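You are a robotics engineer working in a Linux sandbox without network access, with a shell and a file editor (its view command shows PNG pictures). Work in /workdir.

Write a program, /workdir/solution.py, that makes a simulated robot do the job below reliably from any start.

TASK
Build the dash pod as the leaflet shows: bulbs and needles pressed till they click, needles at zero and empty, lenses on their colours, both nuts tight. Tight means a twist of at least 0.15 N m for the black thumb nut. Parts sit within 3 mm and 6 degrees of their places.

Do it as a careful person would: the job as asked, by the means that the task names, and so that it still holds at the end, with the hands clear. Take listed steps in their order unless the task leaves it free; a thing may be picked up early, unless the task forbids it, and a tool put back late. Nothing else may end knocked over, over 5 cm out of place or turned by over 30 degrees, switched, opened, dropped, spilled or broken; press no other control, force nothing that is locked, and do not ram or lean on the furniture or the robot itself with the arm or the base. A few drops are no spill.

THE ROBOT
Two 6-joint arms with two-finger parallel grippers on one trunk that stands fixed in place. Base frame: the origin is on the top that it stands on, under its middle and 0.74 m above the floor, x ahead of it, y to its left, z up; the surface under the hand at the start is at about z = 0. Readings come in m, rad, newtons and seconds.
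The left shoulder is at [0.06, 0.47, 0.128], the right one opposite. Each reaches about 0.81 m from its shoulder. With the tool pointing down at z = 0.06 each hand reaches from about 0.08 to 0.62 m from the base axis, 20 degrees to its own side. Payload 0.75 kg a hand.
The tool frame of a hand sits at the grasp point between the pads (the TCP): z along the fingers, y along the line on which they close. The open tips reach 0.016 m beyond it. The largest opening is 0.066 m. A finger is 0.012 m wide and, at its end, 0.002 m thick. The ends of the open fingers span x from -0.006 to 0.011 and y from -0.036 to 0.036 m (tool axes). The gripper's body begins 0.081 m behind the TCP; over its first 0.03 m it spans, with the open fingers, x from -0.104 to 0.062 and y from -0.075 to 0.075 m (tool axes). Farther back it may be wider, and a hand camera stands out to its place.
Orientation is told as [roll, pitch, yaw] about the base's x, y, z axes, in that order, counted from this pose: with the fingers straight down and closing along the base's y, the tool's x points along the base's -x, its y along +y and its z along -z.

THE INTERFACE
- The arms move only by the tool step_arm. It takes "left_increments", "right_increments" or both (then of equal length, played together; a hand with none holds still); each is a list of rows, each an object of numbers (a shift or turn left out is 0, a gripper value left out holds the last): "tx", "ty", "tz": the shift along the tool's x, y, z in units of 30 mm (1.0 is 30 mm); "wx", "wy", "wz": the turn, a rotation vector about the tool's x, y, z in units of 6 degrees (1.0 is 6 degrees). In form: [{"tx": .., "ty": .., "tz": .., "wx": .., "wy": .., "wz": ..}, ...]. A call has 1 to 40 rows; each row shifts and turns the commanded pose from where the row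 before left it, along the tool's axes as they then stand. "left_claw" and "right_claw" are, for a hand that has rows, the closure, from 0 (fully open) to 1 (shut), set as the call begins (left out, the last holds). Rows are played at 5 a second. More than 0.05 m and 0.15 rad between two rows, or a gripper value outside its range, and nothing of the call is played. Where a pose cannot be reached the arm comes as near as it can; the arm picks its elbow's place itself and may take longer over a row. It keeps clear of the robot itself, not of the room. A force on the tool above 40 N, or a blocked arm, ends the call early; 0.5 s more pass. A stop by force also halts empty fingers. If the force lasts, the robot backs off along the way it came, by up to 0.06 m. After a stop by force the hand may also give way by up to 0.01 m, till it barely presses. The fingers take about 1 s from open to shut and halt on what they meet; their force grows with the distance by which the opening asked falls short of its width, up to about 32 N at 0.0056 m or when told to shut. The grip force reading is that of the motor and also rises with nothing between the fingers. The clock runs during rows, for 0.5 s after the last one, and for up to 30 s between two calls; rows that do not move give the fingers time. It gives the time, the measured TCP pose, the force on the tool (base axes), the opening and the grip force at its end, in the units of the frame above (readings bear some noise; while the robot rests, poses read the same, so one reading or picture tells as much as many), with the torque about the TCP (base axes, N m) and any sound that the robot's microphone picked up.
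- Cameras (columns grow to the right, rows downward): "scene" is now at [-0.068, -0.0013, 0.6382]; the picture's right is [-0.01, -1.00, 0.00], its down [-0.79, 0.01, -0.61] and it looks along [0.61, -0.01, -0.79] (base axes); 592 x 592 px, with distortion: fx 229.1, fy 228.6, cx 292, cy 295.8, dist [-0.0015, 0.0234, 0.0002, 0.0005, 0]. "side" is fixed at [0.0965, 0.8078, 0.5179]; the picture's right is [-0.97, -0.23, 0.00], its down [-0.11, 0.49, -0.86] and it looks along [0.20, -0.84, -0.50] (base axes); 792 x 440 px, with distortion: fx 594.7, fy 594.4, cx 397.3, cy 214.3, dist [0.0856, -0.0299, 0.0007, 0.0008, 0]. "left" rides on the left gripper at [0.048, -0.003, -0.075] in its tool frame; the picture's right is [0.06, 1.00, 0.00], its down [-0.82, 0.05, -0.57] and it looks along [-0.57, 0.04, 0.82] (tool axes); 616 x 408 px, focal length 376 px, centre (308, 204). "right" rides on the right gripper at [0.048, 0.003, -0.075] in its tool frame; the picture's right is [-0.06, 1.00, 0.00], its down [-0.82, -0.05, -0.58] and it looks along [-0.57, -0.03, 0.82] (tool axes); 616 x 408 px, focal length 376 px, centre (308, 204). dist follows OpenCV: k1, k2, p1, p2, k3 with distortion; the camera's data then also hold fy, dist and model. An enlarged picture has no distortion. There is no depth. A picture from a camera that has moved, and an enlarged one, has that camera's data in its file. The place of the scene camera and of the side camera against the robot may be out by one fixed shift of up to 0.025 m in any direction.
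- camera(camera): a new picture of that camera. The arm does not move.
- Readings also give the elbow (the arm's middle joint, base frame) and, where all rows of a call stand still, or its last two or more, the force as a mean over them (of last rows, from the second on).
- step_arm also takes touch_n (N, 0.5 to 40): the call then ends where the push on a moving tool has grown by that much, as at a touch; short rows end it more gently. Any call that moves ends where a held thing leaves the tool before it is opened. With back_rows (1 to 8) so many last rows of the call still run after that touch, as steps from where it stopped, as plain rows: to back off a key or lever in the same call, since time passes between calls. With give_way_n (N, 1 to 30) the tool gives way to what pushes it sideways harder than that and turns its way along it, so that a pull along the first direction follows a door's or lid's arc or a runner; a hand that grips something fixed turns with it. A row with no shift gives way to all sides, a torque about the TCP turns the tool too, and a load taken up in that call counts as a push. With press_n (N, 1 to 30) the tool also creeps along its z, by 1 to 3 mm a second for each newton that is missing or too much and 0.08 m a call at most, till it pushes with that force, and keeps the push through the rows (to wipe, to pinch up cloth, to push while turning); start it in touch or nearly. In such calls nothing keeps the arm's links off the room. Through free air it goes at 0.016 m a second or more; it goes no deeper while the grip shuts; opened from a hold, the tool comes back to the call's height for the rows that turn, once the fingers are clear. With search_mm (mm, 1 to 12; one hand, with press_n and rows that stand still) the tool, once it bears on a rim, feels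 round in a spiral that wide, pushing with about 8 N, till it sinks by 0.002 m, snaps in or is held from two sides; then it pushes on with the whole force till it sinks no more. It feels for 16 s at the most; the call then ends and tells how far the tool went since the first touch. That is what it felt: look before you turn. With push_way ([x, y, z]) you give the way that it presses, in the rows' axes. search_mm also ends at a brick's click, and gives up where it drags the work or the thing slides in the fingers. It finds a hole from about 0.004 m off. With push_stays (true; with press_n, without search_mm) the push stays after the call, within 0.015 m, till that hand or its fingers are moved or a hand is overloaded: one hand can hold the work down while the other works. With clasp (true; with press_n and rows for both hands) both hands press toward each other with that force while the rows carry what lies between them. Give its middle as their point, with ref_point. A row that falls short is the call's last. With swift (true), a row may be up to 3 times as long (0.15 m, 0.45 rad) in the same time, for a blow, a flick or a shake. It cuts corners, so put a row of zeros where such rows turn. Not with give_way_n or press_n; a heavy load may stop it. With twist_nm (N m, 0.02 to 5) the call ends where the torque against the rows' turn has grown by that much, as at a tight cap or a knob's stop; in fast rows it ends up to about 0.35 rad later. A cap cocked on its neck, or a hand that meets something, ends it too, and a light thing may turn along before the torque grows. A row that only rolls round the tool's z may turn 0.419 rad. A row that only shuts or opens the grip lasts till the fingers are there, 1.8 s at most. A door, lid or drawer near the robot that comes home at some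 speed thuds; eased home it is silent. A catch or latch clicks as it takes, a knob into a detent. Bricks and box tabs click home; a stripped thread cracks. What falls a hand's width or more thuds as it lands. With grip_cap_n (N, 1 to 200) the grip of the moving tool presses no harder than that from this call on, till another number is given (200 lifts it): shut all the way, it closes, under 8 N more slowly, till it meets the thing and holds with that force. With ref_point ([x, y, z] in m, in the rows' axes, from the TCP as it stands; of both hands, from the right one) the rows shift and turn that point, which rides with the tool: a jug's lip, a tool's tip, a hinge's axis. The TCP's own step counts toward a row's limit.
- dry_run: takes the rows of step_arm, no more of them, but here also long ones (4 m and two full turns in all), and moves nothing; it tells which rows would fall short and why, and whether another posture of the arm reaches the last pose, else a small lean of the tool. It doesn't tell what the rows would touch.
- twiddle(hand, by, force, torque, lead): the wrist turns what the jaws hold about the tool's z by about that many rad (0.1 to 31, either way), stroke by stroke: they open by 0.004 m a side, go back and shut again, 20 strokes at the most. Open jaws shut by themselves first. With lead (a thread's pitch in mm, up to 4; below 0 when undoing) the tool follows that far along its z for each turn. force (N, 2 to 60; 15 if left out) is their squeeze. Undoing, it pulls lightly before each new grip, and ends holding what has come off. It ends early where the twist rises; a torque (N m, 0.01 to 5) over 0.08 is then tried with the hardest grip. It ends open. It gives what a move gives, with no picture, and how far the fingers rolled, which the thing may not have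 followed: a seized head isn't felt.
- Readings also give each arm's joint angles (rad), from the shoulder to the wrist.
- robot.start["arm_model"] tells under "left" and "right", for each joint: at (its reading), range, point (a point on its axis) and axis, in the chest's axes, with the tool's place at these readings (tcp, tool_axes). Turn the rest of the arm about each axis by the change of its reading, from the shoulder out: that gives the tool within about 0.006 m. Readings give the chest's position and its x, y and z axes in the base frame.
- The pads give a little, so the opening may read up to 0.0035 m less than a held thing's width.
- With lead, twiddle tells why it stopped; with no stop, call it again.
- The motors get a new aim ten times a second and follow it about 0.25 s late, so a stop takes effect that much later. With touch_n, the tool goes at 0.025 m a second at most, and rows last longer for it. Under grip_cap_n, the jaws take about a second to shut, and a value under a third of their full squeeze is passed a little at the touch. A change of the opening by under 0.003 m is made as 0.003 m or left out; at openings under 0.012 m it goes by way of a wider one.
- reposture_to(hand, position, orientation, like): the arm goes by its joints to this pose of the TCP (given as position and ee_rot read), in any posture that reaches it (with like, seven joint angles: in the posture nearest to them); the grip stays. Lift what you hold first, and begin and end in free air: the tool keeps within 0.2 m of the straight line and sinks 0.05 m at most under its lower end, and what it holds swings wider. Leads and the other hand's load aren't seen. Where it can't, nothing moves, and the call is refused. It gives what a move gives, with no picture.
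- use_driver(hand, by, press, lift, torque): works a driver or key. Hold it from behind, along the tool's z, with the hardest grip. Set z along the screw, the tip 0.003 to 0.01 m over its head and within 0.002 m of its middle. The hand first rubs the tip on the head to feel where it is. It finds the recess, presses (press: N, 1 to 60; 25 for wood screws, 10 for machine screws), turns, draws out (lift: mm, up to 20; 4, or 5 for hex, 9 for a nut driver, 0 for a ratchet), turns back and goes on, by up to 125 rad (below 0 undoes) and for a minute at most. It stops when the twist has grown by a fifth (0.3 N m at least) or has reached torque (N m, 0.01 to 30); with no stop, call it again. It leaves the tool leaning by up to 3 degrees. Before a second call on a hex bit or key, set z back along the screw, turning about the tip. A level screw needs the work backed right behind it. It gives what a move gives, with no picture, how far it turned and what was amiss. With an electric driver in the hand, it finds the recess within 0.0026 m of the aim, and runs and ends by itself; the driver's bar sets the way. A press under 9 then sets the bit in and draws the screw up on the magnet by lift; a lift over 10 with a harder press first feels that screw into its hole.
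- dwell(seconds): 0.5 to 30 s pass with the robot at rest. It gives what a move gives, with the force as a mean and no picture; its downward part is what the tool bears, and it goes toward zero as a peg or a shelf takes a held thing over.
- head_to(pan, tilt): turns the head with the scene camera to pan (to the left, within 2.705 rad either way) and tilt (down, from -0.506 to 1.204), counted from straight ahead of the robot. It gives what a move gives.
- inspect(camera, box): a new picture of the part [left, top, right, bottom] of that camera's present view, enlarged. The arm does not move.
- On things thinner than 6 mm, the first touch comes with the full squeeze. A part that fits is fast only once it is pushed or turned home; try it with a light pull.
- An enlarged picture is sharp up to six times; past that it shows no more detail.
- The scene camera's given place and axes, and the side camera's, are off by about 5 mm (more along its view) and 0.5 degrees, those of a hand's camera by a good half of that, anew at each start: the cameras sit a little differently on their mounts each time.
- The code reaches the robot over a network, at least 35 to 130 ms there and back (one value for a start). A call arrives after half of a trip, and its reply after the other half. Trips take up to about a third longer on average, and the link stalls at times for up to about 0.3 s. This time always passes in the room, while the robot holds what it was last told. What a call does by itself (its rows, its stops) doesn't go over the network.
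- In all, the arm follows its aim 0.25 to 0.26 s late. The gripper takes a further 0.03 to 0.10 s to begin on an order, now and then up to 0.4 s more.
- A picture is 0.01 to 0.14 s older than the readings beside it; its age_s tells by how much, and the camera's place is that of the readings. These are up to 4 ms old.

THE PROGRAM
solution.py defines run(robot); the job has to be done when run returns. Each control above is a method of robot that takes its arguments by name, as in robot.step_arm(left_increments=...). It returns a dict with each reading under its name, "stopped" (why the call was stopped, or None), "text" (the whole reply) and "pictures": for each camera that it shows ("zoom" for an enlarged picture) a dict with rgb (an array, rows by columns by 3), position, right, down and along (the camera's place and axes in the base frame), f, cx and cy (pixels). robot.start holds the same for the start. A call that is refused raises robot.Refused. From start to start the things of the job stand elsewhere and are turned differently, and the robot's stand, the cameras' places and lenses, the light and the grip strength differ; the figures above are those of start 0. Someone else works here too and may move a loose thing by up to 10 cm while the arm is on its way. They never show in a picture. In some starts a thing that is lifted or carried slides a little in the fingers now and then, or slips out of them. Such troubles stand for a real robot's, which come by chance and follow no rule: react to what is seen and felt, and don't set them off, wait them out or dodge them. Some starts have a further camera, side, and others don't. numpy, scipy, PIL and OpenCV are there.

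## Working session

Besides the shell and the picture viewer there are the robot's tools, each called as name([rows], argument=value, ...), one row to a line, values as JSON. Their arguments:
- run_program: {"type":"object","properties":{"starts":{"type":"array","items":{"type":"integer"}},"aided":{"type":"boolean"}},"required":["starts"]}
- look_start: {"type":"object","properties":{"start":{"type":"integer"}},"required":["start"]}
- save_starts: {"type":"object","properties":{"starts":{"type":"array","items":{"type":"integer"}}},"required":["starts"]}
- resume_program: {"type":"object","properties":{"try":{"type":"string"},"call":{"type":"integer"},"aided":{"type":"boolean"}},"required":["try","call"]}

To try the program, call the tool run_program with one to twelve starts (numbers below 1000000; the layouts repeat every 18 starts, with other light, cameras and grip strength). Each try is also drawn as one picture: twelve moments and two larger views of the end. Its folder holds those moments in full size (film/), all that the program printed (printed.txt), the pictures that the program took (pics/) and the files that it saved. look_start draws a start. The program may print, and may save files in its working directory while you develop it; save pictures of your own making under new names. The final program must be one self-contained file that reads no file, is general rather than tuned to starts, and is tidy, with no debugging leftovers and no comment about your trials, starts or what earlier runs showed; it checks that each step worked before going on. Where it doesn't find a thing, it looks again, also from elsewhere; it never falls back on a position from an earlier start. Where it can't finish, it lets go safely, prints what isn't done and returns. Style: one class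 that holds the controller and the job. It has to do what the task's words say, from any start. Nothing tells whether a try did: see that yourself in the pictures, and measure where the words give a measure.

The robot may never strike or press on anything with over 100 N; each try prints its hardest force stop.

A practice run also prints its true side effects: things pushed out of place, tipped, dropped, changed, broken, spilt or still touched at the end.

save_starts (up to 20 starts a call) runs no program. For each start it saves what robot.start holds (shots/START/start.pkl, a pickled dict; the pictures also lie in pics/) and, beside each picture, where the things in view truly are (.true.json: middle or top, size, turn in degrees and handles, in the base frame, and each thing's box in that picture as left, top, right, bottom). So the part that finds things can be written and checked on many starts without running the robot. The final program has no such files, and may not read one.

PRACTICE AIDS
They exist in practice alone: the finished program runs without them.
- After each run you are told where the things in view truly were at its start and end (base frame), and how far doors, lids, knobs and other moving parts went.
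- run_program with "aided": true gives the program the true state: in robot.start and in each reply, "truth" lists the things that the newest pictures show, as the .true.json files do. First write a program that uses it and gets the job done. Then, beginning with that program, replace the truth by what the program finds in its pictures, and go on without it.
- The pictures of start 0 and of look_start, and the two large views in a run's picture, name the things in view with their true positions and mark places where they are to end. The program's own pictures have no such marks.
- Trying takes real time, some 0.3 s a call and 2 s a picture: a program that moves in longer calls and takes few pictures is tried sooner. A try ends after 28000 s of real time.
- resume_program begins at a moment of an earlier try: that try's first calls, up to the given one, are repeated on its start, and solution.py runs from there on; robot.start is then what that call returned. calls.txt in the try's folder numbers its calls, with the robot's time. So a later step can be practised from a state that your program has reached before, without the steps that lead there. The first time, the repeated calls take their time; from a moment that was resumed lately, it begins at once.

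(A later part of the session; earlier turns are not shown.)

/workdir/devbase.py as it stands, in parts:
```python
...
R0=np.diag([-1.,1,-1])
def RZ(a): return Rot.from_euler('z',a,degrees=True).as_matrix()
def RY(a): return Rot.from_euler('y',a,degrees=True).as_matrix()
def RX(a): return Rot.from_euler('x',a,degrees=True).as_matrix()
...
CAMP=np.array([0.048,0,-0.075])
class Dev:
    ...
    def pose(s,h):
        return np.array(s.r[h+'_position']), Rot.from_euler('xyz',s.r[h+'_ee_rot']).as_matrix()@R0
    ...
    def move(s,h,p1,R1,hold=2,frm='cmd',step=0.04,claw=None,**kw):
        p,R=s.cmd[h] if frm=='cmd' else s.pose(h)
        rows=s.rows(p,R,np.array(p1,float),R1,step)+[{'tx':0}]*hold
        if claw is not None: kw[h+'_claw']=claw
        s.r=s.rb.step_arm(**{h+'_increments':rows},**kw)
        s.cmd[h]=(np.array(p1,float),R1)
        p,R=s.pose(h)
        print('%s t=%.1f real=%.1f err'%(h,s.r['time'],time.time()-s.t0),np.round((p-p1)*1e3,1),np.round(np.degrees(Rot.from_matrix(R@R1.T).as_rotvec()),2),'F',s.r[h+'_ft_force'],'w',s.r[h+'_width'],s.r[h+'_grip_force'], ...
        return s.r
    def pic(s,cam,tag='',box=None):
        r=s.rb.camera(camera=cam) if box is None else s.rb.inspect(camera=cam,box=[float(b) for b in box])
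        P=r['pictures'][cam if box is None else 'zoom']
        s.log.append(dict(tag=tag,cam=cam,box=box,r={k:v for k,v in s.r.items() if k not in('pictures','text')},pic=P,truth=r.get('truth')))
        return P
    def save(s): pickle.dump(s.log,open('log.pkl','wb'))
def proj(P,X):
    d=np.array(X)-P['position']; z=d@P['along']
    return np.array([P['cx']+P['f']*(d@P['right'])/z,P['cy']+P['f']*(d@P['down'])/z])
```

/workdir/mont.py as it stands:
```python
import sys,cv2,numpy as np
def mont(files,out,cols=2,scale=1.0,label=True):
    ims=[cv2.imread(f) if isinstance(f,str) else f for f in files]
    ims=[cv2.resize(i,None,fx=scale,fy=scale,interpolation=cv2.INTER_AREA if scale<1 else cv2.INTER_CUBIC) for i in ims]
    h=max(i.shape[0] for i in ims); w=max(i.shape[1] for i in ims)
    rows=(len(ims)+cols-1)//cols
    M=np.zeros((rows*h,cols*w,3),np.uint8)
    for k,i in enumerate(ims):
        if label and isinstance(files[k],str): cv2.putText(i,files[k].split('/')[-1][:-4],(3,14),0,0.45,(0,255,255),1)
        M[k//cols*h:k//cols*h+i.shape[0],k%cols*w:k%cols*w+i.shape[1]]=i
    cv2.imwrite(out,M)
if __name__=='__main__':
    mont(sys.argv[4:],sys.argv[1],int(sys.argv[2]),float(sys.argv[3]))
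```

```bash
cd /workdir; ls runs/004_start0/pics/*_left.png; python3 mont.py tmp/a.png 3 0.9 $(ls runs/004_start0/pics/*_left.png | tail -9); python3 -c "
import pickle
L=pickle.load(open('runs/004_start0/log.pkl','rb'))
for e in L[::2]: print({k:v for k,v in e['r'].items() if 'right' not in k and 'chest' not in k and 'ft_' not in k})
"
```

```text
runs/004_start0/pics/000_left.png
runs/004_start0/pics/035_left.png
runs/004_start0/pics/038_left.png
runs/004_start0/pics/041_left.png
runs/004_start0/pics/045_left.png
runs/004_start0/pics/048_left.png
runs/004_start0/pics/052_left.png
runs/004_start0/pics/056_left.png
runs/004_start0/pics/059_left.png
runs/004_start0/pics/063_left.png
{'stopped': None, 'time': 36.5, 'left hand out of reach, approached as far as the arm can': 'row 2 (row 2: the arm is stretched; short by 0.01 m and 0.0 rad)', "left joints allow a turn about the tool's z of": [4.014, -1.92], 'head pan, tilt': [-0.014, 0.916]}
{'stopped': None, 'time': 37.5, 'left hand out of reach, approached as far as the arm can': 'row 1 (row 1: the arm is stretched; short by 0.021 m and 0.087 rad)', "left joints allow a turn about the tool's z of": [4.014, -1.92], 'head pan, tilt': [-0.014, 0.916]}
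{'stopped': None, 'time': 40.5, "left joints allow a turn about the tool's z of": [4.712, -1.396], 'head pan, tilt': [-0.014, 0.916]}
{'stopped': None, 'time': 43.5, "left joints allow a turn about the tool's z of": [3.491, -2.443], 'head pan, tilt': [-0.014, 0.916]}
{'stopped': None, 'time': 46.6, "left joints allow a turn about the tool's z of": [2.618, -3.316], 'head pan, tilt': [-0.014, 0.916]}
{'stopped': None, 'time': 49.6, "left joints allow a turn about the tool's z of": [1.745, -4.189], 'head pan, tilt': [-0.014, 0.916]}
{'stopped': None, 'time': 56.3, "left joints allow a turn about the tool's z of": [5.061, -0.873], 'head pan, tilt': [-0.014, 0.916]}
{'stopped': None, 'time': 59.6, "left joints allow a turn about the tool's z of": [2.793, -1.047], 'head pan, tilt': [-0.014, 0.916]}
{'stopped': None, 'time': 63.9, "left joints allow a turn about the tool's z of": [2.094, -4.014], 'head pan, tilt': [-0.014, 0.916]}
```

View /workdir/tmp/a.png

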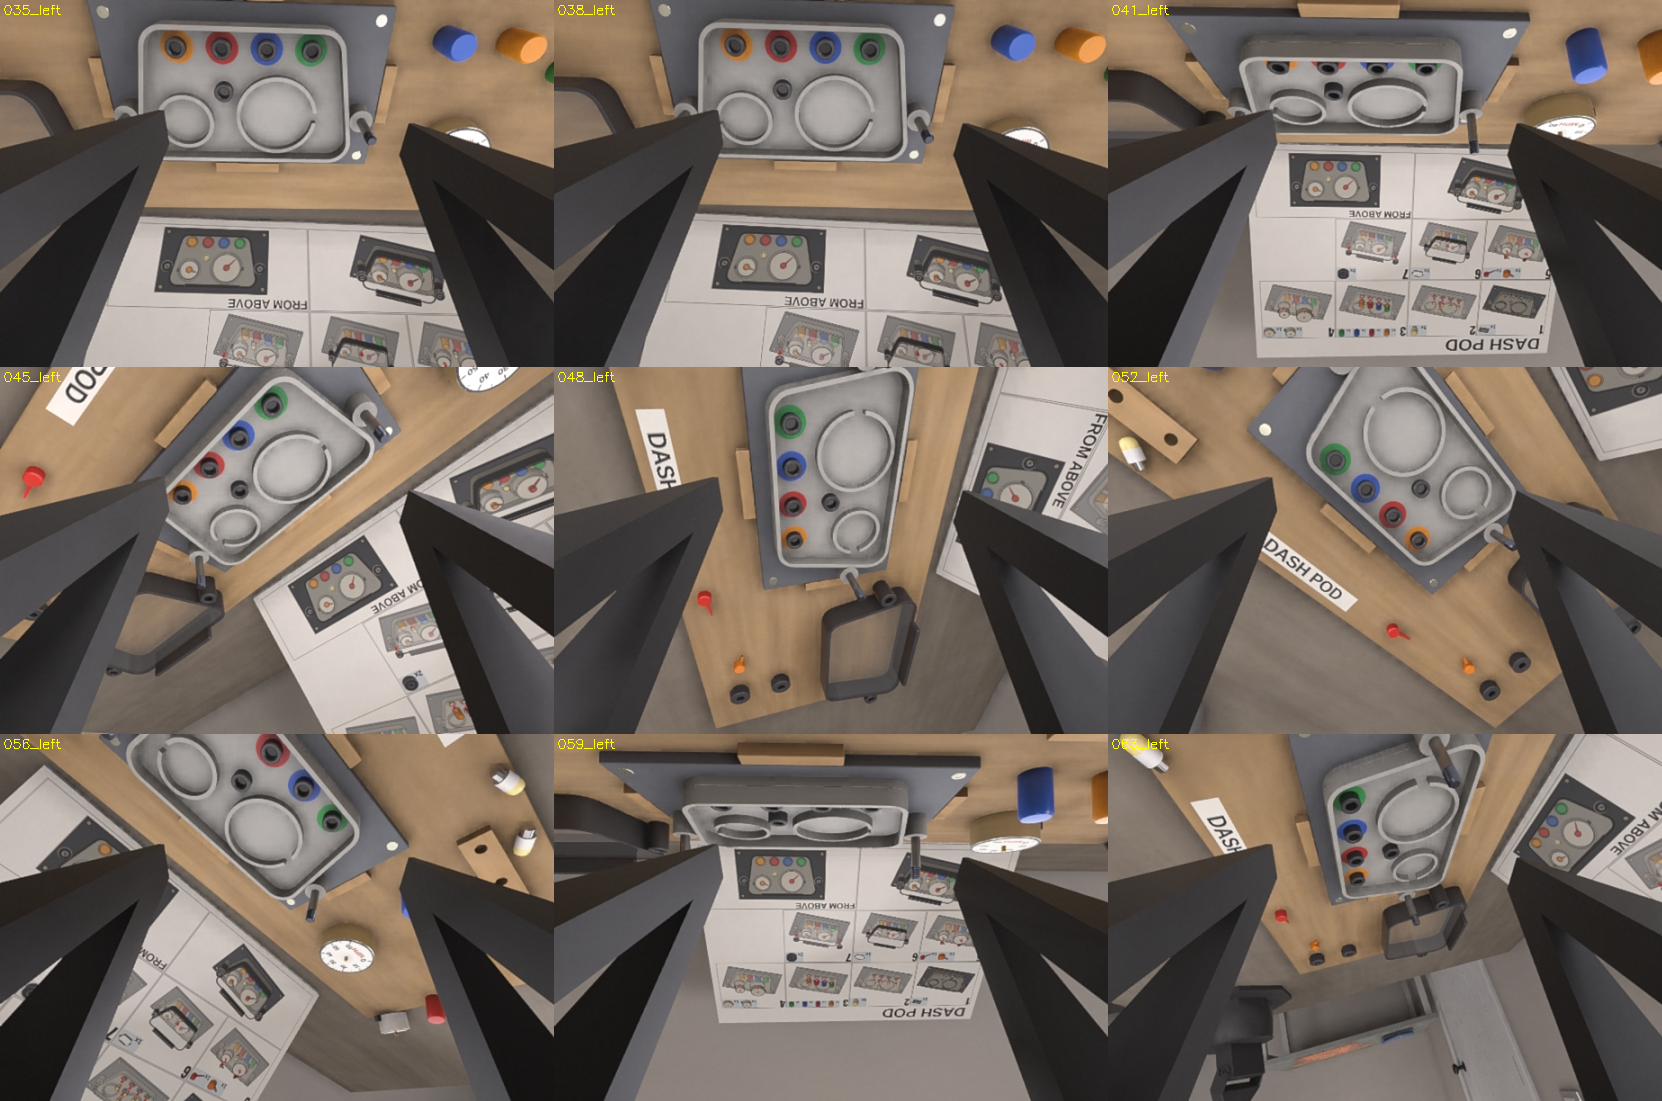

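```bash
cd /workdir; cat > kin.py <<'EOF'
import numpy as np
from scipy.spatial.transform import Rotation as Rot
def rotv(v): return Rot.from_rotvec(v).as_matrix()
def logr(R): return Rot.from_matrix(R).as_rotvec()
class Kin:
    def __init__(s,m,chest=(0,0,0.128)):
        k=[0,1,3,4,5,6]
        s.q0=np.array(m['at'])[k]; s.lim=np.array(m['range'])[k]
        s.pt=np.array(m['point'])[k]+chest; s.ax=np.array(m['axis'])[k]; s.ax/=np.linalg.norm(s.ax,axis=1)[:,None]
        s.tcp=np.array(m['tcp'])+chest; s.R=Rot.from_matrix(np.array(m['tool_axes']).T).as_matrix()
    def fk(s,q,jac=False):
        R=np.eye(3); t=np.zeros(3); A=[];Pt=[]
        for i in range(6):
            a=R@s.ax[i]; p=R@s.pt[i]+t; A.append(a);Pt.append(p)
            Ri=rotv(a*(q[i]-s.q0[i])); R=Ri@R; t=Ri@(t-p)+p
        p=R@s.tcp+t; R=R@s.R
        if not jac: return p,R
        A=np.array(A);Pt=np.array(Pt)
        return p,R,np.vstack([np.cross(A,p-Pt).T,A.T]),Pt
    def ik(s,p,R,q):
        q=np.array(q,float)
        for i in range(50):
            p1,R1,J,_=s.fk(q,True)
            e=np.r_[p-p1,logr(R@R1.T)]
            if np.abs(e).max()<1e-7: break
            q+=np.clip(np.linalg.solve(J.T@J+1e-6*np.eye(6),J.T@e),-.3,.3)
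        return q
EOF
python3 -c "
import pickle,numpy as np
from kin import *
np.set_printoptions(precision=4,suppress=True,linewidth=160)
for st in (0,5):
  d=pickle.load(open(f'shots/{st}/start.pkl','rb'))
  for h in ('left','right'):
    K=Kin(d['arm_model'][h]); p,R,J,Pt=K.fk(np.zeros(6),True); print(h,p,'\n',R,'\n',np.hstack([Pt,J[3:].T]))
"

```

```text
left [0.1194 0.47   0.9277] 
 [[ 1.      0.0011 -0.0008]
 [-0.0011  1.     -0.0001]
 [ 0.0008  0.0001  1.    ]] 
 [[ 0.06    0.47    0.08    0.      0.     -1.    ]
 [ 0.06    0.47    0.128   0.      1.      0.    ]
 [ 0.1195  0.47    0.428   0.      1.     -0.    ]
 [ 0.1195  0.47    0.628   0.      0.     -1.    ]
 [ 0.1196  0.47    0.728   0.0001  1.      0.0001]
 [ 0.1195  0.47    0.8327  0.0001  0.0001 -1.    ]]
right [ 0.1194 -0.47    0.9278] 
 [[ 1.     -0.0009 -0.0008]
 [ 0.0009  1.      0.    ]
 [ 0.0008 -0.      1.    ]] 
 [[ 0.06   -0.47    0.08    0.      0.      1.    ]
 [ 0.06   -0.47    0.128  -0.      1.      0.    ]
 [ 0.1196 -0.4699  0.428  -0.      1.     -0.    ]
 [ 0.1196 -0.47    0.628   0.     -0.      1.    ]
 [ 0.1195 -0.47    0.728  -0.      1.     -0.    ]
 [ 0.1195 -0.47    0.8328  0.      0.      1.    ]]
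left [0.1195 0.4701 0.9277] 
 [[ 1.      0.0008 -0.0008]
 [-0.0008  1.      0.    ]
 [ 0.0008 -0.      1.    ]] 
 [[ 0.06    0.47    0.08    0.      0.     -1.    ]
 [ 0.06    0.47    0.128   0.      1.      0.    ]
 [ 0.1195  0.47    0.4281  0.      1.     -0.    ]
 [ 0.1196  0.47    0.628   0.0001 -0.     -1.    ]
 [ 0.1196  0.47    0.728   0.      1.     -0.    ]
 [ 0.1195  0.47    0.8327 -0.     -0.     -1.    ]]
right [ 0.1194 -0.47    0.9278] 
 [[ 1.     -0.0007 -0.0009]
 [ 0.0007  1.      0.    ]
 [ 0.0009 -0.      1.    ]] 
 [[ 0.06   -0.47    0.08    0.      0.      1.    ]
 [ 0.06   -0.47    0.128   0.      1.      0.    ]
 [ 0.1195 -0.47    0.428   0.      1.      0.    ]
 [ 0.1195 -0.47    0.628  -0.0001  0.      1.    ]
 [ 0.1195 -0.47    0.728   0.      1.      0.    ]
 [ 0.1195 -0.47    0.8327 -0.0001  0.0001  1.    ]]
```

```bash
cd /workdir; cat >> devbase.py <<'EOF'
L1=np.hypot(0.05955,0.3); DEL=np.arctan2(0.05955,0.3); L2=0.3; L3=0.1997
LIM=np.array([[-3.05,3.05],[-1.81,1.22],[0.2,3.1],[-3.05,3.05],[-1.83,2.199],[-3.05,3.05]])
def rz(a): c,s=np.cos(a),np.sin(a); return np.array([[c,-s,0],[s,c,0],[0,0,1]])
def ry(a): c,s=np.cos(a),np.sin(a); return np.array([[c,0,s],[0,1,0],[-s,0,c]])
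def shoulder(h): return np.array([0.06,0.47 if h=='left' else -0.47,0.128])
def ik(h,p,R):
    sg=-1 if h=='left' else 1
    W=p-L3*R[:,2]-shoulder(h); a=np.arctan2(W[1],W[0]); r=np.hypot(W[0],W[1])
    c=(r*r+W[2]**2-L1*L1-L2*L2)/(2*L1*L2)
    if abs(c)>1: return None
    e=np.arccos(c); f1=np.arctan2(r,W[2])-np.arctan2(L2*np.sin(e),L1+L2*c)
    M=(rz(a)@ry(f1+e)).T@R
    return np.array([sg*a,f1-DEL,e+DEL,sg*np.arctan2(M[1,2],M[0,2]),np.arccos(M[2,2]),sg*np.arctan2(M[2,1],-M[2,0])])
def fk(h,q):
    sg=-1 if h=='left' else 1
    A=rz(sg*q[0]); B=A@ry(q[1]); C=B@ry(q[2]); R=C@rz(sg*q[3])@ry(q[4])@rz(sg*q[5])
    return shoulder(h)+B@np.array([0.05955,0,0.3])+L2*C[:,2]+L3*R[:,2],R
def okq(q,m=0.1): return q is not None and (q>LIM[:,0]+m).all() and (q<LIM[:,1]-m).all() and q[2]>0.45 and q[4]>0.3
def path_ok(h,p,R,p1,R1):
    rv=Rot.from_matrix(R.T@R1).as_rotvec(); q0=ik(h,p,R)
    for t in np.linspace(0.05,1,20):
        q=ik(h,p+(p1-p)*t,R@Rot.from_rotvec(rv*t).as_matrix())
        if not okq(q) or np.abs(q-q0).max()>1: return False
        q0=q
    return True
EOF
cat > exp.py <<'EOF'
def run(robot):
    d=Dev(robot); rng=np.random.default_rng(1)
    T=[t for t in robot.start['truth'] if t['name']=='blue lamp lens'][0]['centre']
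    C=np.array([0.36,T[1]-0.15,0.03])
    mv=[]
    def go(h,p,R,**kw):
        qb=ik(h,*d.pose(h)); d.move(h,p,R,**kw); mv.append(dict(h=h,qb=qb,qc=ik(h,p,R),qr=ik(h,*d.pose(h)),r={k:v for k,v in d.r.items() if k!='pictures'}))
    go('left',np.array([0.25,0.40,0.22]),R0)
    go('right',np.array([0.25,-0.40,0.22]),R0)
    robot.head_to(pan=0,tilt=0.9)
    P=d.pic('scene','full')
    for y in (-0.25,-0.125,0,0.125,0.25):
      for x in (0.27,0.40):
        u=proj(P,[x,C[1]+y,0.02]); d.pic('scene','z',[u[0]-35,u[1]-35,u[0]+35,u[1]+35])
    for h,sg in (('left',1),('right',-1)):
        n=0
        while n<24:
            R=RZ(rng.uniform(-170,60)*sg)@RY(rng.uniform(-30,35))@RX(rng.uniform(-15,15))@R0
            if R[2,2]>-0.75: continue
            a=np.radians(rng.uniform(18,26)); dist=rng.uniform(0.18,0.3)
            p=C-R@np.array([-np.sin(a),0,np.cos(a)])*dist-R@CAMP
            tips=p+R@np.array([-0.104,0,-0.09])
            if p[2]<0.11 or tips[2]<0.13 or tips[0]>0.55 or p[0]<0.15 or not path_ok(h,*d.cmd[h],p,R): continue
            go(h,p,R,hold=3); n+=1
            d.pic(h,'full')
            if n%3==0: d.pic(h,'zoom',[308-150,20,308+150,220])
            if n%2==0:
                for k in range(2):
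                    p=p+rng.normal(0,0.004,3); R=Rot.from_rotvec(rng.normal(0,0.02,3)).as_matrix()@R
                    if okq(ik(h,p,R),0.03): go(h,p,R,hold=2); d.pic(h,'small')
        p,R=d.cmd[h]; q=ik(h,p,R); q1=ik(h,np.array([0.25,0.40*sg,0.22]),R0)
        for t in np.linspace(0,1,5)[1:]: go(h,*fk(h,q+(q1-q)*t),hold=0)
    d.save(); pickle.dump(mv,open('mv.pkl','wb'))
EOF
cat devbase.py exp.py | sed "s/        print('%s t=/        if s.r['stopped'] or 'reach' in s.r['text']: print('%s t=/" > solution.py
```

```text
(no output)
```

run_program(starts=[0,7], aided=true)

```text
start 0: the program ran to its end; ended at 233 s after 228 calls; force stops 0; side effects: none; picture: runs/005_start0/film.png
truly, at the start (base frame, m): green lamp lens middle [0.337, 0.254, 0.027], turned -94.0 degrees; blue lamp lens middle [0.315, 0.15, 0.027], turned -90.0 degrees; red lamp lens middle [0.383, 0.328, 0.027], turned 93.0 degrees; orange lamp lens middle [0.315, 0.202, 0.027], turned -90.0 degrees; speedometer middle [0.41, 0.183, 0.027], turned -90.0 degrees; fuel gauge middle [0.457, 0.352, 0.023], turned -56.0 degrees; dash pod cover middle [0.411, -0.248, 0.034], turned -90.0 degrees; dash bulb middle [0.275, 0.292, 0.018], turned 176.0 degrees; dash bulb middle [0.196, 0.265, 0.012], turned 180.0 degrees; dash bulb middle [0.25, 0.215, 0.025], turned -90.0 degrees; dash bulb middle [0.223, 0.147, 0.018], turned 2.0 degrees; dash bulb middle [0.216, 0.093, 0.018], turned 51.0 degrees; long needle middle [0.236, -0.131, 0.017], turned 52.0 degrees; short needle middle [0.255, -0.231, 0.017], turned -90.0 degrees; black thumb nut middle [0.25, -0.285, 0.019], turned -90.0 degrees; black thumb nut middle [0.301, -0.282, 0.019], turned 83.0 degrees
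truly, at the end (base frame, m): green lamp lens middle [0.337, 0.254, 0.027], turned -94.0 degrees; blue lamp lens middle [0.315, 0.15, 0.027], turned -90.0 degrees; red lamp lens middle [0.383, 0.328, 0.027], turned 93.0 degrees; orange lamp lens middle [0.315, 0.202, 0.027], turned -90.0 degrees; speedometer middle [0.41, 0.183, 0.027], turned -90.0 degrees; fuel gauge middle [0.457, 0.352, 0.023], turned -56.0 degrees; dash pod cover middle [0.411, -0.248, 0.034], turned -90.0 degrees; dash bulb middle [0.275, 0.292, 0.018], turned 176.0 degrees; dash bulb middle [0.196, 0.265, 0.012], turned 180.0 degrees; dash bulb middle [0.25, 0.215, 0.025], turned -90.0 degrees; dash bulb middle [0.223, 0.147, 0.018], turned 2.0 degrees; dash bulb middle [0.216, 0.093, 0.018], turned 51.0 degrees; long needle middle [0.236, -0.131, 0.017], turned 52.0 degrees; short needle middle [0.255, -0.231, 0.017], turned -90.0 degrees; black thumb nut middle [0.25, -0.285, 0.019], turned -90.0 degrees; black thumb nut middle [0.301, -0.282, 0.019], turned 83.0 degrees

start 7: the program ran to its end; ended at 219 s after 228 calls; force stops 0; side effects: none; picture: runs/005_start7/film.png
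truly, at the start (base frame, m): green lamp lens middle [0.424, 0.26, 0.027], turned -6.0 degrees; blue lamp lens middle [0.315, 0.15, 0.027], turned -90.0 degrees; red lamp lens middle [0.417, 0.334, 0.027], turned -154.0 degrees; orange lamp lens middle [0.314, 0.231, 0.027], turned 79.0 degrees; speedometer middle [0.41, 0.183, 0.027], turned -90.0 degrees; fuel gauge middle [0.292, 0.337, 0.027], turned -98.0 degrees; dash pod cover middle [0.411, -0.248, 0.034], turned -90.0 degrees; dash bulb middle [0.25, 0.295, 0.025], turned -90.0 degrees; dash bulb middle [0.25, 0.255, 0.025], turned -90.0 degrees; dash bulb middle [0.25, 0.215, 0.025], turned -90.0 degrees; dash bulb middle [0.227, 0.161, 0.018], turned 8.0 degrees; dash bulb middle [0.25, 0.135, 0.025], turned -90.0 degrees; long needle middle [0.251, -0.147, 0.017], turned -171.0 degrees; short needle middle [0.288, -0.247, 0.017], turned 139.0 degrees; black thumb nut middle [0.191, -0.266, 0.012], turned 88.0 degrees; black thumb nut middle [0.321, -0.339, 0.019], turned -111.0 degrees
truly, at the end (base frame, m): green lamp lens middle [0.424, 0.26, 0.027], turned -6.0 degrees; blue lamp lens middle [0.315, 0.15, 0.027], turned -90.0 degrees; red lamp lens middle [0.417, 0.334, 0.027], turned -154.0 degrees; orange lamp lens middle [0.314, 0.231, 0.027], turned 79.0 degrees; speedometer middle [0.41, 0.183, 0.027], turned -90.0 degrees; fuel gauge middle [0.292, 0.337, 0.027], turned -98.0 degrees; dash pod cover middle [0.411, -0.248, 0.034], turned -90.0 degrees; dash bulb middle [0.25, 0.295, 0.025], turned -90.0 degrees; dash bulb middle [0.25, 0.255, 0.025], turned -90.0 degrees; dash bulb middle [0.25, 0.215, 0.025], turned -90.0 degrees; dash bulb middle [0.227, 0.161, 0.018], turned 8.0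 degrees; dash bulb middle [0.25, 0.135, 0.025], turned -90.0 degrees; long needle middle [0.251, -0.147, 0.017], turned -171.0 degrees; short needle middle [0.288, -0.247, 0.017], turned 139.0 degrees; black thumb nut middle [0.191, -0.266, 0.012], turned 88.0 degrees; black thumb nut middle [0.321, -0.339, 0.019], turned -111.0 degrees
```

```bash
ls /workdir/runs; ls -la /workdir/runs/*/log.pkl
```

```text
002_start1
003_start0
004_start0
005_start0
005_start7
-rw-r--r-- 1 agent agent 13591295 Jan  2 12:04 /workdir/runs/004_start0/log.pkl
-rw-r--r-- 1 agent agent 95928481 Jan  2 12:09 /workdir/runs/005_start0/log.pkl
-rw-r--r-- 1 agent agent 95928481 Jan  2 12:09 /workdir/runs/005_start7/log.pkl
```

```bash
cd /workdir; df -h . | tail -1; ls -la --time-style=full-iso runs/005_start*/{solution.py,log.pkl}; python3 -c "
import pickle,numpy as np
from devbase import *
np.set_printoptions(precision=1,suppress=True,linewidth=200)
for st in (0,7):
  M=pickle.load(open(f'runs/005_start{st}/mv.pkl','rb'))
  for m in M[2:30] if st==0 else []:
    print(m['h'][0],(m['qc']-m['qb'])*1e3,(m['qc']-m['qr'])*1e3,m['r'][m['h']+'_ft_force'])
  for h in ('left','right'):
    D=np.array([m['qc']-m['qb'] for m in M if m['h']==h]);E=np.array([m['qc']-m['qr'] for m in M if m['h']==h])
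    for j in range(6):
        a=(D[:,j]>0.03)&(np.abs(E).max(1)<0.03);b=(D[:,j]<-0.03)&(np.abs(E).max(1)<0.03)
        print(st,h,j,'pos %.1f +- %.1f neg %.1f +- %.1f'%(E[a,j].mean()*1e3,E[a,j].std()*1e3,E[b,j].mean()*1e3,E[b,j].std()*1e3))
"
```

```text
/dev/vda        252G  1.8G   80G   3% /
-rw-r--r-- 1 agent agent 95928481 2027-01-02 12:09:15.846355102 +0000 runs/005_start0/log.pkl
-rw-r--r-- 1 agent agent     5486 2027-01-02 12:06:43.506862924 +0000 runs/005_start0/solution.py
-rw-r--r-- 1 agent agent 95928481 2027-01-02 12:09:13.106354987 +0000 runs/005_start7/log.pkl
-rw-r--r-- 1 agent agent     5486 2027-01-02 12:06:43.688960755 +0000 runs/005_start7/solution.py
l [  650.7  1160.8 -1223.    115.6    25.    718.1] [  5.4   0.3  14.1   0.6 -12.1   1.6] [-9.0, 12.2, -4.3]
l [  -75.1  -379.    727.8    43.1  -656.8 -1372.8] [  0.8 -15.4   3.3  -6.4  -2.4   2. ] [4.5, -6.7, -1.0]
l [ 20.5 -24.2  -1.9 -62.2  -4.3  -2.3] [  3.9 -15.4  -0.7  -5.7  -3.9   2.9] [6.7, -7.7, -0.9]
l [ -9.6   4.9 -37.7  40.3  46.7 -40.7] [ -1.    6.2 -12.4  -0.5   2.1   3.1] [-5.5, 4.7, -2.7]
l [  81.7 -232.9  346.  -185.3 -247.2  278.6] [ -2.8 -10.   -4.7  -2.4   2.2  -3.9] [5.0, -7.5, 0.6]
l [  163.    752.1 -1229.2  -387.7   966.  -1197.5] [ 3.3  5.7 -6.7 -6.1  1.6 -4.6] [-1.5, 3.9, 0.7]
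l [ -8.4  15.6 -43.9  18.2  11.6 -19. ] [-1.7  3.2 -0.7  1.5 -1.4 -0.8] [-6.5, 15.4, -3.5]
l [ 14.5 -20.   46.8 -17.4 -29.5   2.1] [  1.4 -22.7  16.   -3.6  -8.5   5. ] [6.3, -15.0, 2.7]
l [-439.3 -556.9  716.2  629.5 -386.6  168. ] [ -0.3 -18.4   3.2   0.3  -0.8  -1. ] [8.5, -7.0, 2.3]
l [ 227.1  162.6 -253.1 -278.8   64.3 -275. ] [  0.9   8.7 -12.7  -6.6   4.4   0.8] [-6.6, 9.0, -4.4]
l [-12.2 -20.9  42.   12.9 -47.1 -19.2] [ -0.3 -19.4   1.6  -0.1  -0.8   0.2] [8.0, -11.4, 2.8]
l [-17.  -20.7  26.3  28.9 -33.2  -2.7] [ -2.3 -19.    6.9   3.4 -11.6  -3.7] [7.1, -8.9, 0.5]
l [ 208.9  206.3 -325.6 -136.4  338.8 2128.9] [ 1.7  8.8 -8.5  1.9  4.2  5. ] [-4.9, 11.9, -4.3]
l [ -64.1   -2.3  107.6   71.5 -188.4  324.4] [-0.3 -7.5  8.8  1.2 -6.3  0.8] [2.3, -4.4, 2.0]
l [  6.9 -36.5  70.9  -2.2 -50.   22.6] [  1.7 -22.6   4.2  -1.6  -2.7   3. ] [7.9, -14.5, 1.2]
l [  1.9 -46.1  47.7   2.  -42.1 -13. ] [  1.8 -28.9  14.9   1.3  -9.6  -4.1] [7.6, -13.5, 0.6]
l [ -70.2 -349.1  603.2   56.7 -603.9 -973.9] [ -0.9 -20.   10.1  -0.6 -11.2  -3.8] [5.9, -9.7, -0.3]
l [ -22.5  130.4 -302.3   60.3  408.5   32.6] [-1.8  6.9 -7.3  2.2 -1.   1.8] [-6.6, 8.7, -1.7]
l [-16.8  19.3 -18.5   4.9  -4.7 -11.9] [-0.2  4.3 -2.3  1.1 -5.1 -1.1] [-2.6, 4.2, -0.7]
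l [  5.3  12.    7.  -15.2 -14.2 -16.4] [ 1.6 12.8 -1.5 -3.  -0.2 -3.2] [1.0, -1.3, 3.1]
l [ 130.8  -95.   109.8 -242.1 -122.5  -48.9] [  0.8 -20.1   5.6  -3.5  -3.2  -1. ] [5.5, -10.7, 0.6]
l [  30.   377.2 -765.6   34.1  663.1  652.1] [-0.3  1.6  3.2  2.8 -6.2  5.1] [-7.3, 13.5, -4.5]
l [ -10.7   58.7 -105.5   36.2   24.7   -0.5] [-1.2  2.9  1.9  2.  -3.5 -1.6] [-6.3, 14.8, -5.8]
l [  89.1 -436.4  828.1  -61.4 -627.6  753.3] [ -0.6 -15.2  -1.5  -1.2  -0.2  -2.2] [3.6, -11.7, 0.7]
l [-294.3  284.6 -448.7  424.3  389.4 -760.8] [  1.2   7.5 -12.7  -0.8   7.6   1.9] [-7.5, 10.3, -3.6]
l [  1.5   8.8 -24.6   1.1  14.1 -10. ] [ 1.2  2.3 -4.7  1.1  0.  -8.3] [-6.8, 9.3, -2.7]
l [  9.7 -10.9  12.3   2.6 -33.6   0.3] [  3.  -11.1   1.3   0.9  -3.3   2.8] [2.9, -3.3, -0.7]
l [ 235.9 -372.3  750.  -579.  -730.9  168.7] [ -0.  -17.3   5.3  -6.7  -5.6   4.4] [4.0, -10.4, -0.5]
0 left 0 pos 1.3 +- 2.0 neg 0.7 +- 2.3
0 left 1 pos 4.4 +- 4.3 neg -13.3 +- 9.8
0 left 2 pos 3.9 +- 7.8 neg -4.4 +- 9.7
0 left 3 pos -0.7 +- 2.7 neg -4.7 +- 2.8
0 left 4 pos 2.4 +- 5.3 neg -3.5 +- 5.4
0 left 5 pos 2.3 +- 3.5 neg -0.8 +- 3.9
0 right 0 pos -1.0 +- 2.2 neg -1.3 +- 3.1
0 right 1 pos 0.2 +- 4.7 neg -15.2 +- 8.5
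0 right 2 pos 5.5 +- 5.5 neg 2.3 +- 10.2
0 right 3 pos 3.4 +- 4.4 neg 2.0 +- 3.7
0 right 4 pos 0.0 +- 8.5 neg -2.9 +- 6.7
0 right 5 pos 3.6 +- 4.0 neg -1.5 +- 2.6
7 left 0 pos -0.7 +- 2.6 neg -1.9 +- 4.0
7 left 1 pos 4.2 +- 6.8 neg -13.8 +- 10.1
7 left 2 pos 4.2 +- 6.8 neg -7.1 +- 11.9
7 left 3 pos 3.1 +- 3.3 neg 0.5 +- 3.9
7 left 4 pos 3.9 +- 7.3 neg -5.3 +- 4.4
7 left 5 pos 2.3 +- 5.6 neg -4.2 +- 5.7
7 right 0 pos 0.7 +- 2.6 neg 0.2 +- 2.4
7 right 1 pos 1.7 +- 5.7 neg -17.6 +- 7.6
7 right 2 pos 8.5 +- 7.3 neg 0.6 +- 10.9
7 right 3 pos 2.4 +- 4.7 neg 1.8 +- 2.6
7 right 4 pos 0.1 +- 8.2 neg -4.0 +- 5.1
7 right 5 pos 2.7 +- 4.9 neg -1.6 +- 3.3
```

```bash
cd /workdir; cat > exp.py <<'EOF'
def run(robot):
    d=Dev(robot); rng=np.random.default_rng(1)
    mv=[]
    def rec(tag): mv.append(dict(tag=tag,t=d.r['time'],qc=ik('left',*d.cmd['left']),qr=ik('left',*d.pose('left')),F=d.r['left_ft_force'],T=d.r['left_ft_torque']))
    d.move('right',np.array([0.25,-0.40,0.22]),R0)
    p0=np.array([0.33,0.1,0.12]); d.move('left',p0,R0,hold=0); rec('mv')
    for i in range(6): d.r=robot.dwell(seconds=0.5); rec('dwell')
    for i in range(6): d.move('left',p0,R0,hold=0); rec('zero')
    for i in range(3): d.move('left',p0,R0,hold=9); rec('zero10')
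    q=ik('left',p0,R0); s=np.array([1,1,-1,1,1,1])*0.003
    for k in [1]*12+[-1]*24+[1]*12:
        q=q+s*k; d.move('left',*fk('left',q),hold=0); rec('stair')
    for k in [1,-1]*4:
        q=q+s*k*15; d.move('left',*fk('left',q),hold=0); rec('big'); d.r=robot.dwell(seconds=0.5); rec('dwell')
    for k in [1,-1]*3:
        q=q+s*k*15; d.move('left',*fk('left',q),hold=0,step=0.002); rec('slow'); d.r=robot.dwell(seconds=0.5); rec('dwell')
    pickle.dump(mv,open('mv.pkl','wb'))
EOF
cat > mk.sh <<'EOF'
cat devbase.py exp.py | sed "s/        print('%s t=/        if s.r['stopped'] or 'reach' in s.r['text']: print('%s t=/" > solution.py
EOF
sh mk.sh
```

```text
(no output)
```

run_program(starts=[0])

```text
start 0: the program ran to its end; ended at 109 s after 93 calls; force stops 0; side effects: none; picture: runs/006_start0/film.png
truly, at the start (base frame, m): green lamp lens middle [0.337, 0.254, 0.027], turned -94.0 degrees; blue lamp lens middle [0.315, 0.15, 0.027], turned -90.0 degrees; red lamp lens middle [0.383, 0.328, 0.027], turned 93.0 degrees; orange lamp lens middle [0.315, 0.202, 0.027], turned -90.0 degrees; speedometer middle [0.41, 0.183, 0.027], turned -90.0 degrees; fuel gauge middle [0.457, 0.352, 0.023], turned -56.0 degrees; dash pod cover middle [0.411, -0.248, 0.034], turned -90.0 degrees; dash bulb middle [0.275, 0.292, 0.018], turned 176.0 degrees; dash bulb middle [0.196, 0.265, 0.012], turned 180.0 degrees; dash bulb middle [0.25, 0.215, 0.025], turned -90.0 degrees; dash bulb middle [0.223, 0.147, 0.018], turned 2.0 degrees; dash bulb middle [0.216, 0.093, 0.018], turned 51.0 degrees; long needle middle [0.236, -0.131, 0.017], turned 52.0 degrees; short needle middle [0.255, -0.231, 0.017], turned -90.0 degrees; black thumb nut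 middle [0.25, -0.285, 0.019], turned -90.0 degrees; black thumb nut middle [0.301, -0.282, 0.019], turned 83.0 degrees
truly, at the end (base frame, m): green lamp lens middle [0.337, 0.254, 0.027], turned -94.0 degrees; blue lamp lens middle [0.315, 0.15, 0.027], turned -90.0 degrees; red lamp lens middle [0.383, 0.328, 0.027], turned 93.0 degrees; orange lamp lens middle [0.315, 0.202, 0.027], turned -90.0 degrees; speedometer middle [0.41, 0.183, 0.027], turned -90.0 degrees; fuel gauge middle [0.457, 0.352, 0.023], turned -56.0 degrees; dash pod cover middle [0.411, -0.248, 0.034], turned -90.0 degrees; dash bulb middle [0.275, 0.292, 0.018], turned 176.0 degrees; dash bulb middle [0.196, 0.265, 0.012], turned 180.0 degrees; dash bulb middle [0.25, 0.215, 0.025], turned -90.0 degrees; dash bulb middle [0.223, 0.147, 0.018], turned 2.0 degrees; dash bulb middle [0.216, 0.093, 0.018], turned 51.0 degrees; long needle middle [0.236, -0.131, 0.017], turned 52.0 degrees; short needle middle [0.255, -0.231, 0.017], turned -90.0 degrees; black thumb nut middle [0.25, -0.285, 0.019], turned -90.0 degrees; black thumb nut middle [0.301, -0.282, 0.019], turned 83.0 degrees
```

```bash
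cd /workdir; cat > plot.py <<'EOF'
import numpy as np,cv2
def plot(series,out,W=1300,H=170,titles=None):
    ims=[]
    for k,ss in enumerate(series):
        im=np.full((H,W,3),255,np.uint8); allv=np.concatenate([np.asarray(y,float) for y in ss]); lo,hi=allv.min(),allv.max(); hi+=1e-9
        for y,c in zip(ss,[(255,0,0),(0,0,255),(0,160,0),(0,0,0)]):
            pts=np.c_[np.linspace(50,W-10,len(y)),H-8-(np.asarray(y)-lo)/(hi-lo)*(H-16)].astype(np.int32)
            cv2.polylines(im,[pts],False,c,1,cv2.LINE_AA)
            for p in pts: cv2.circle(im,tuple(map(int,p)),2,c,-1)
        cv2.putText(im,'%.1f'%hi,(0,12),0,.4,(0,0,0)); cv2.putText(im,'%.1f'%lo,(0,H-4),0,.4,(0,0,0)); im[-1]=0
        if titles: cv2.putText(im,titles[k],(0,H//2),0,.4,(0,0,0))
        ims.append(im)
    cv2.imwrite(out,np.vstack(ims))
EOF
python3 -c "
import pickle,numpy as np
from plot import plot
np.set_printoptions(precision=1,suppress=True,linewidth=200)
M=pickle.load(open('runs/006_start0/mv.pkl','rb'))
qc=np.array([m['qc'] for m in M]);qr=np.array([m['qr'] for m in M])
for m in M[:17]: print(m['tag'],m['t'],(m['qc']-m['qr'])*1e3,m['F'])
plot([[(qc[:,j]-qc[0,j])*1e3,(qr[:,j]-qc[0,j])*1e3] for j in range(6)],'tmp/a.png')
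"
```

```text
mv 4.0 [-5.5  7.7  2.7  2.6 -3.6 -8. ] [0.2, -0.6, 2.7]
dwell 5.2 [-5.6  5.4  2.7  2.6 -1.4 -6.2] [0.5, -0.4, 3.5]
dwell 6.3 [-5.6  5.4  2.7  2.6 -1.4 -6.2] [0.4, -0.8, 4.0]
dwell 7.4 [-5.6  5.4  2.7  2.6 -1.4 -6.2] [0.2, 0.1, 3.5]
dwell 8.5 [-5.6  5.4  2.7  2.6 -1.4 -6.2] [0.2, 0.1, 3.3]
dwell 9.6 [-5.6  5.4  2.7  2.6 -1.4 -6.2] [-0.3, -0.9, 3.9]
dwell 10.8 [-5.6  5.4  2.7  2.6 -1.4 -6.2] [-0.1, -0.6, 3.3]
zero 11.6 [-5.6  5.4  2.7  2.6 -1.4 -6.2] [0.1, -0.9, 3.4]
zero 12.4 [-5.6  5.4  2.7  2.6 -1.4 -6.2] [-0.1, -0.3, 2.5]
zero 13.2 [-5.6  5.4  2.7  2.6 -1.4 -6.2] [-0.3, -0.1, 3.5]
zero 14.1 [-5.6  5.4  2.7  2.6 -1.4 -6.2] [-0.1, -1.5, 2.8]
zero 14.9 [-5.6  5.4  2.7  2.6 -1.4 -6.2] [0.7, -0.9, 4.1]
zero 15.7 [-5.6  5.4  2.7  2.6 -1.4 -6.2] [0.7, 0.8, 4.3]
zero10 18.3 [-5.5  5.7  2.3  2.6 -1.3 -6. ] [-0.7, -0.9, 2.4]
zero10 21.0 [-5.5  5.7  2.1  2.6 -1.  -6. ] [0.4, -0.7, 2.9]
zero10 23.6 [-5.5  5.7  2.1  2.6 -1.  -6. ] [-0.3, -0.4, 3.2]
stair 24.4 [-2.4  8.2 -0.2  3.3  1.4 -2.5] [-0.1, 1.3, 1.9]
```

View /workdir/tmp/a.png

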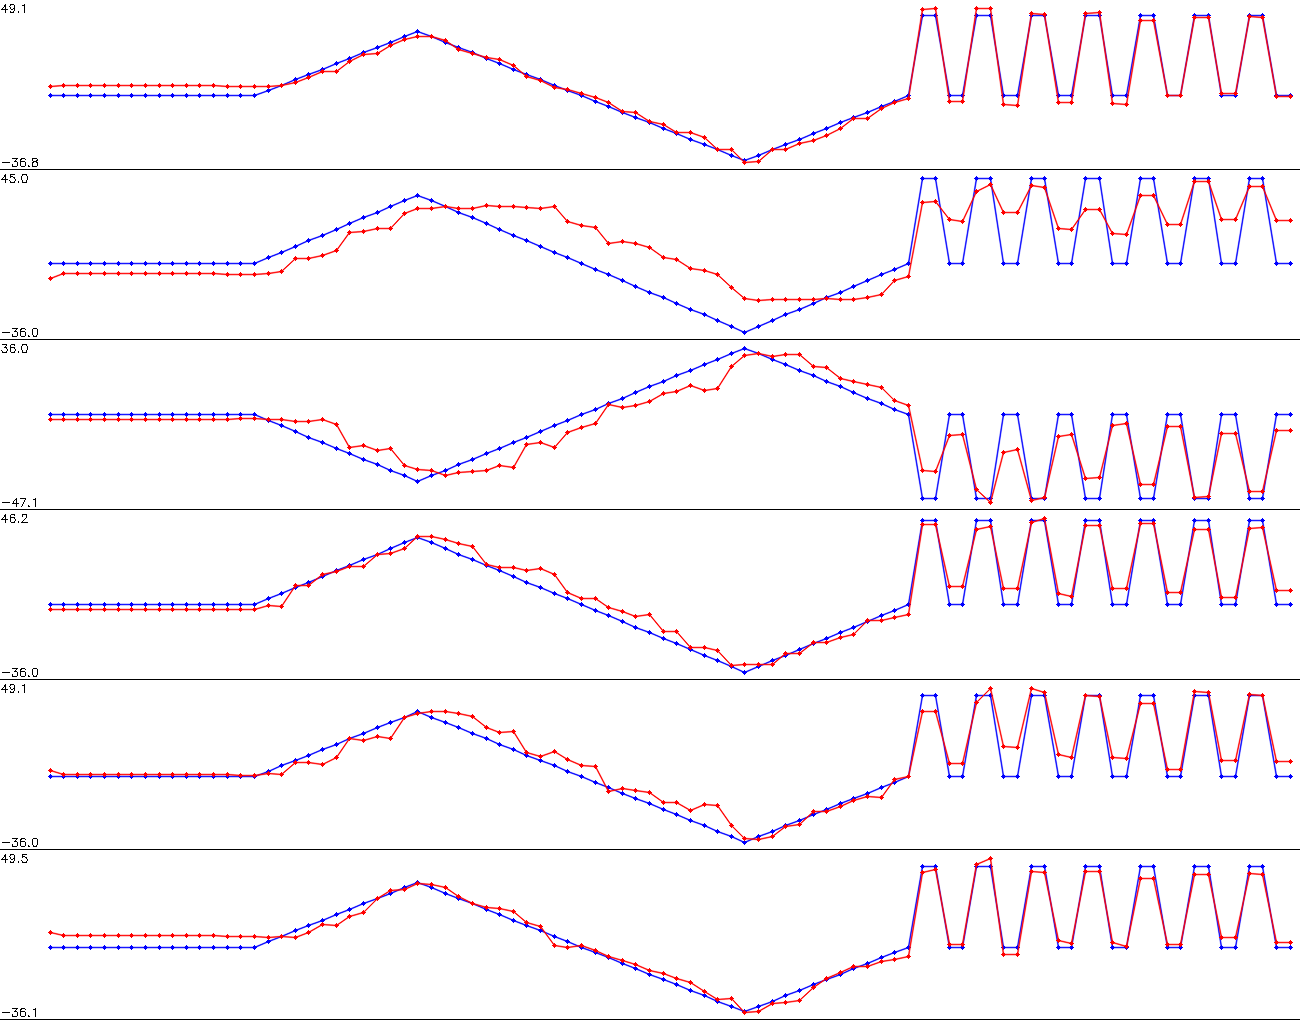

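```bash
cd /workdir; cat >> devbase.py <<'EOF'
def jac(h,q):
    p,R=fk(h,q); J=np.zeros((6,6))
    for j in range(6):
        p1,R1=fk(h,q+np.eye(6)[j]*1e-6); J[:3,j]=(p1-p)/1e-6; J[3:,j]=Rot.from_matrix(R1@R.T).as_rotvec()/1e-6
    return J
EOF
python3 -c "
import pickle,numpy as np
from plot import plot
from devbase import *
np.set_printoptions(precision=1,suppress=True,linewidth=200)
M=pickle.load(open('runs/006_start0/mv.pkl','rb'))
qc=np.array([m['qc'] for m in M]);qr=np.array([m['qr'] for m in M])
tau=np.array([jac('left',m['qr']).T@np.r_[m['F'],m['T']] for m in M])
E=(qc-qr)
S=[]
for j in range(6):
    k,b=np.polyfit(E[:,j],tau[:,j],1); print(j,k,b,np.corrcoef(E[:,j],tau[:,j])[0,1])
    S.append([-tau[:,j]*10, (-k*E[:,j]-b)*10])
plot(S,'tmp/a.png',H=140)
"
```

```text
0 -17.565971326787057 0.0029555661900962124 -0.21079437247336205
1 -2.573758161882551 0.0462333838803196 -0.04274020390096597
2 -269.7154631854445 0.16844866712879858 -0.8591995497518314
3 -16.9591801193703 -0.027737066819425872 -0.4979570675183274
4 214.07398871102677 0.3564501119242244 0.73518234795143
5 -3.0397428353628215 0.00033560625505279693 -0.35857770459057475
```

View /workdir/tmp/a.png

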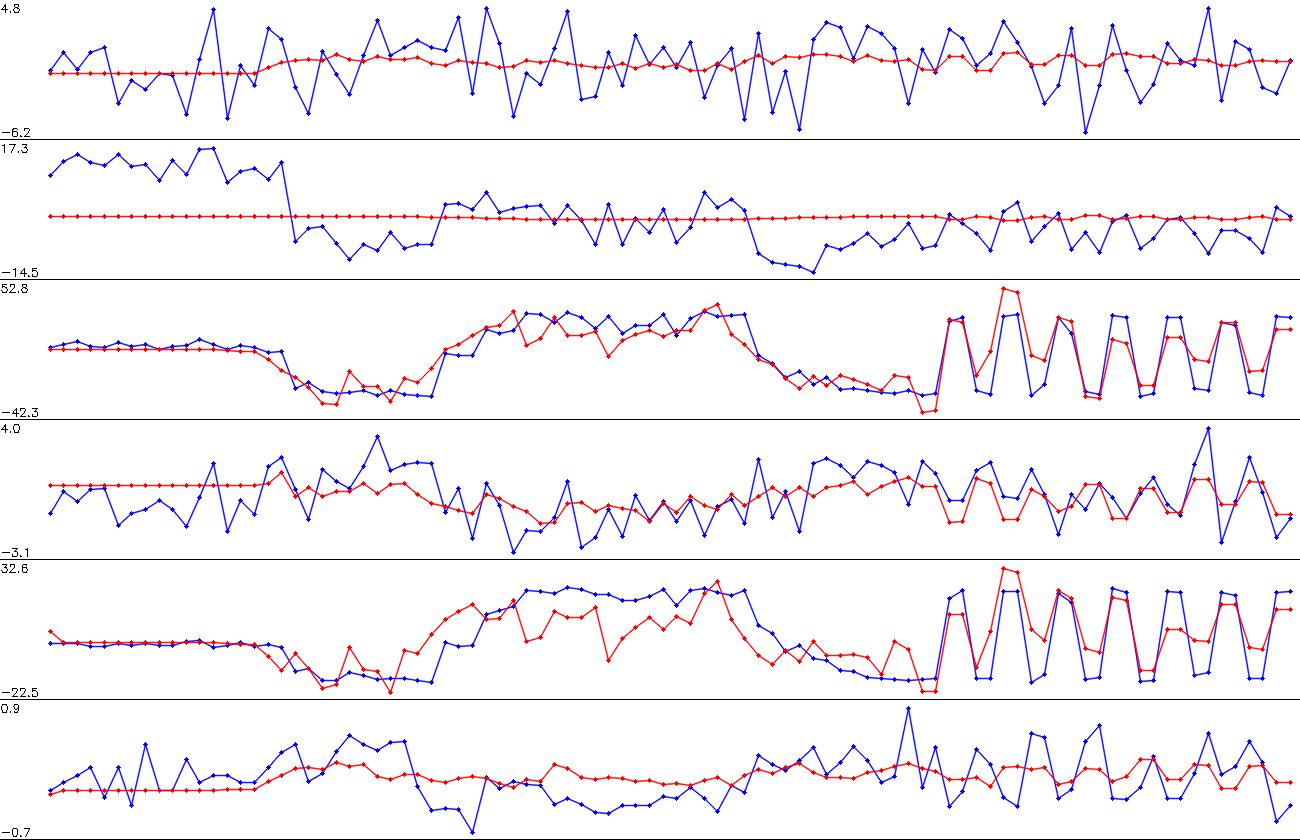

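```bash
cd /workdir; cat > exp.py <<'EOF'
def run(robot):
    d=Dev(robot); rng=np.random.default_rng(1)
    mv=[]
    def rec(tag): mv.append(dict(tag=tag,t=d.r['time'],qc=ik('left',*d.cmd['left']),qr=ik('left',*d.pose('left')),F=d.r['left_ft_force'],T=d.r['left_ft_torque']))
    d.move('right',np.array([0.25,-0.40,0.22]),R0)
    p0=np.array([0.33,0.1,0.12]); d.move('left',p0,R0,hold=2); rec('mv')
    q=ik('left',p0,R0); s=np.array([1,1,-1,1,1,1])*0.001
    q=q+s*20; d.move('left',*fk('left',q),hold=1,step=0.002); rec('stair')
    for k in [0.2]*20+[0.6]*20+[1.5]*15:
        q=q+s*k; d.move('left',*fk('left',q),hold=0); rec('stair')
    for k in [-3]*20:
        q=q+s*k; d.move('left',*fk('left',q),hold=0,step=0.0002); rec('stair')
    p,R=d.cmd['left']
    for k in range(15):
        p=p-[0,0,0.003]; d.move('left',p,R,hold=0); rec('down')
    for k in range(15):
        p=p+[0,0,0.003]; d.move('left',p,R,hold=0,touch_n=30); rec('down')
    pickle.dump(mv,open('mv.pkl','wb'))
EOF
sh mk.sh
```

```text
(no output)
```

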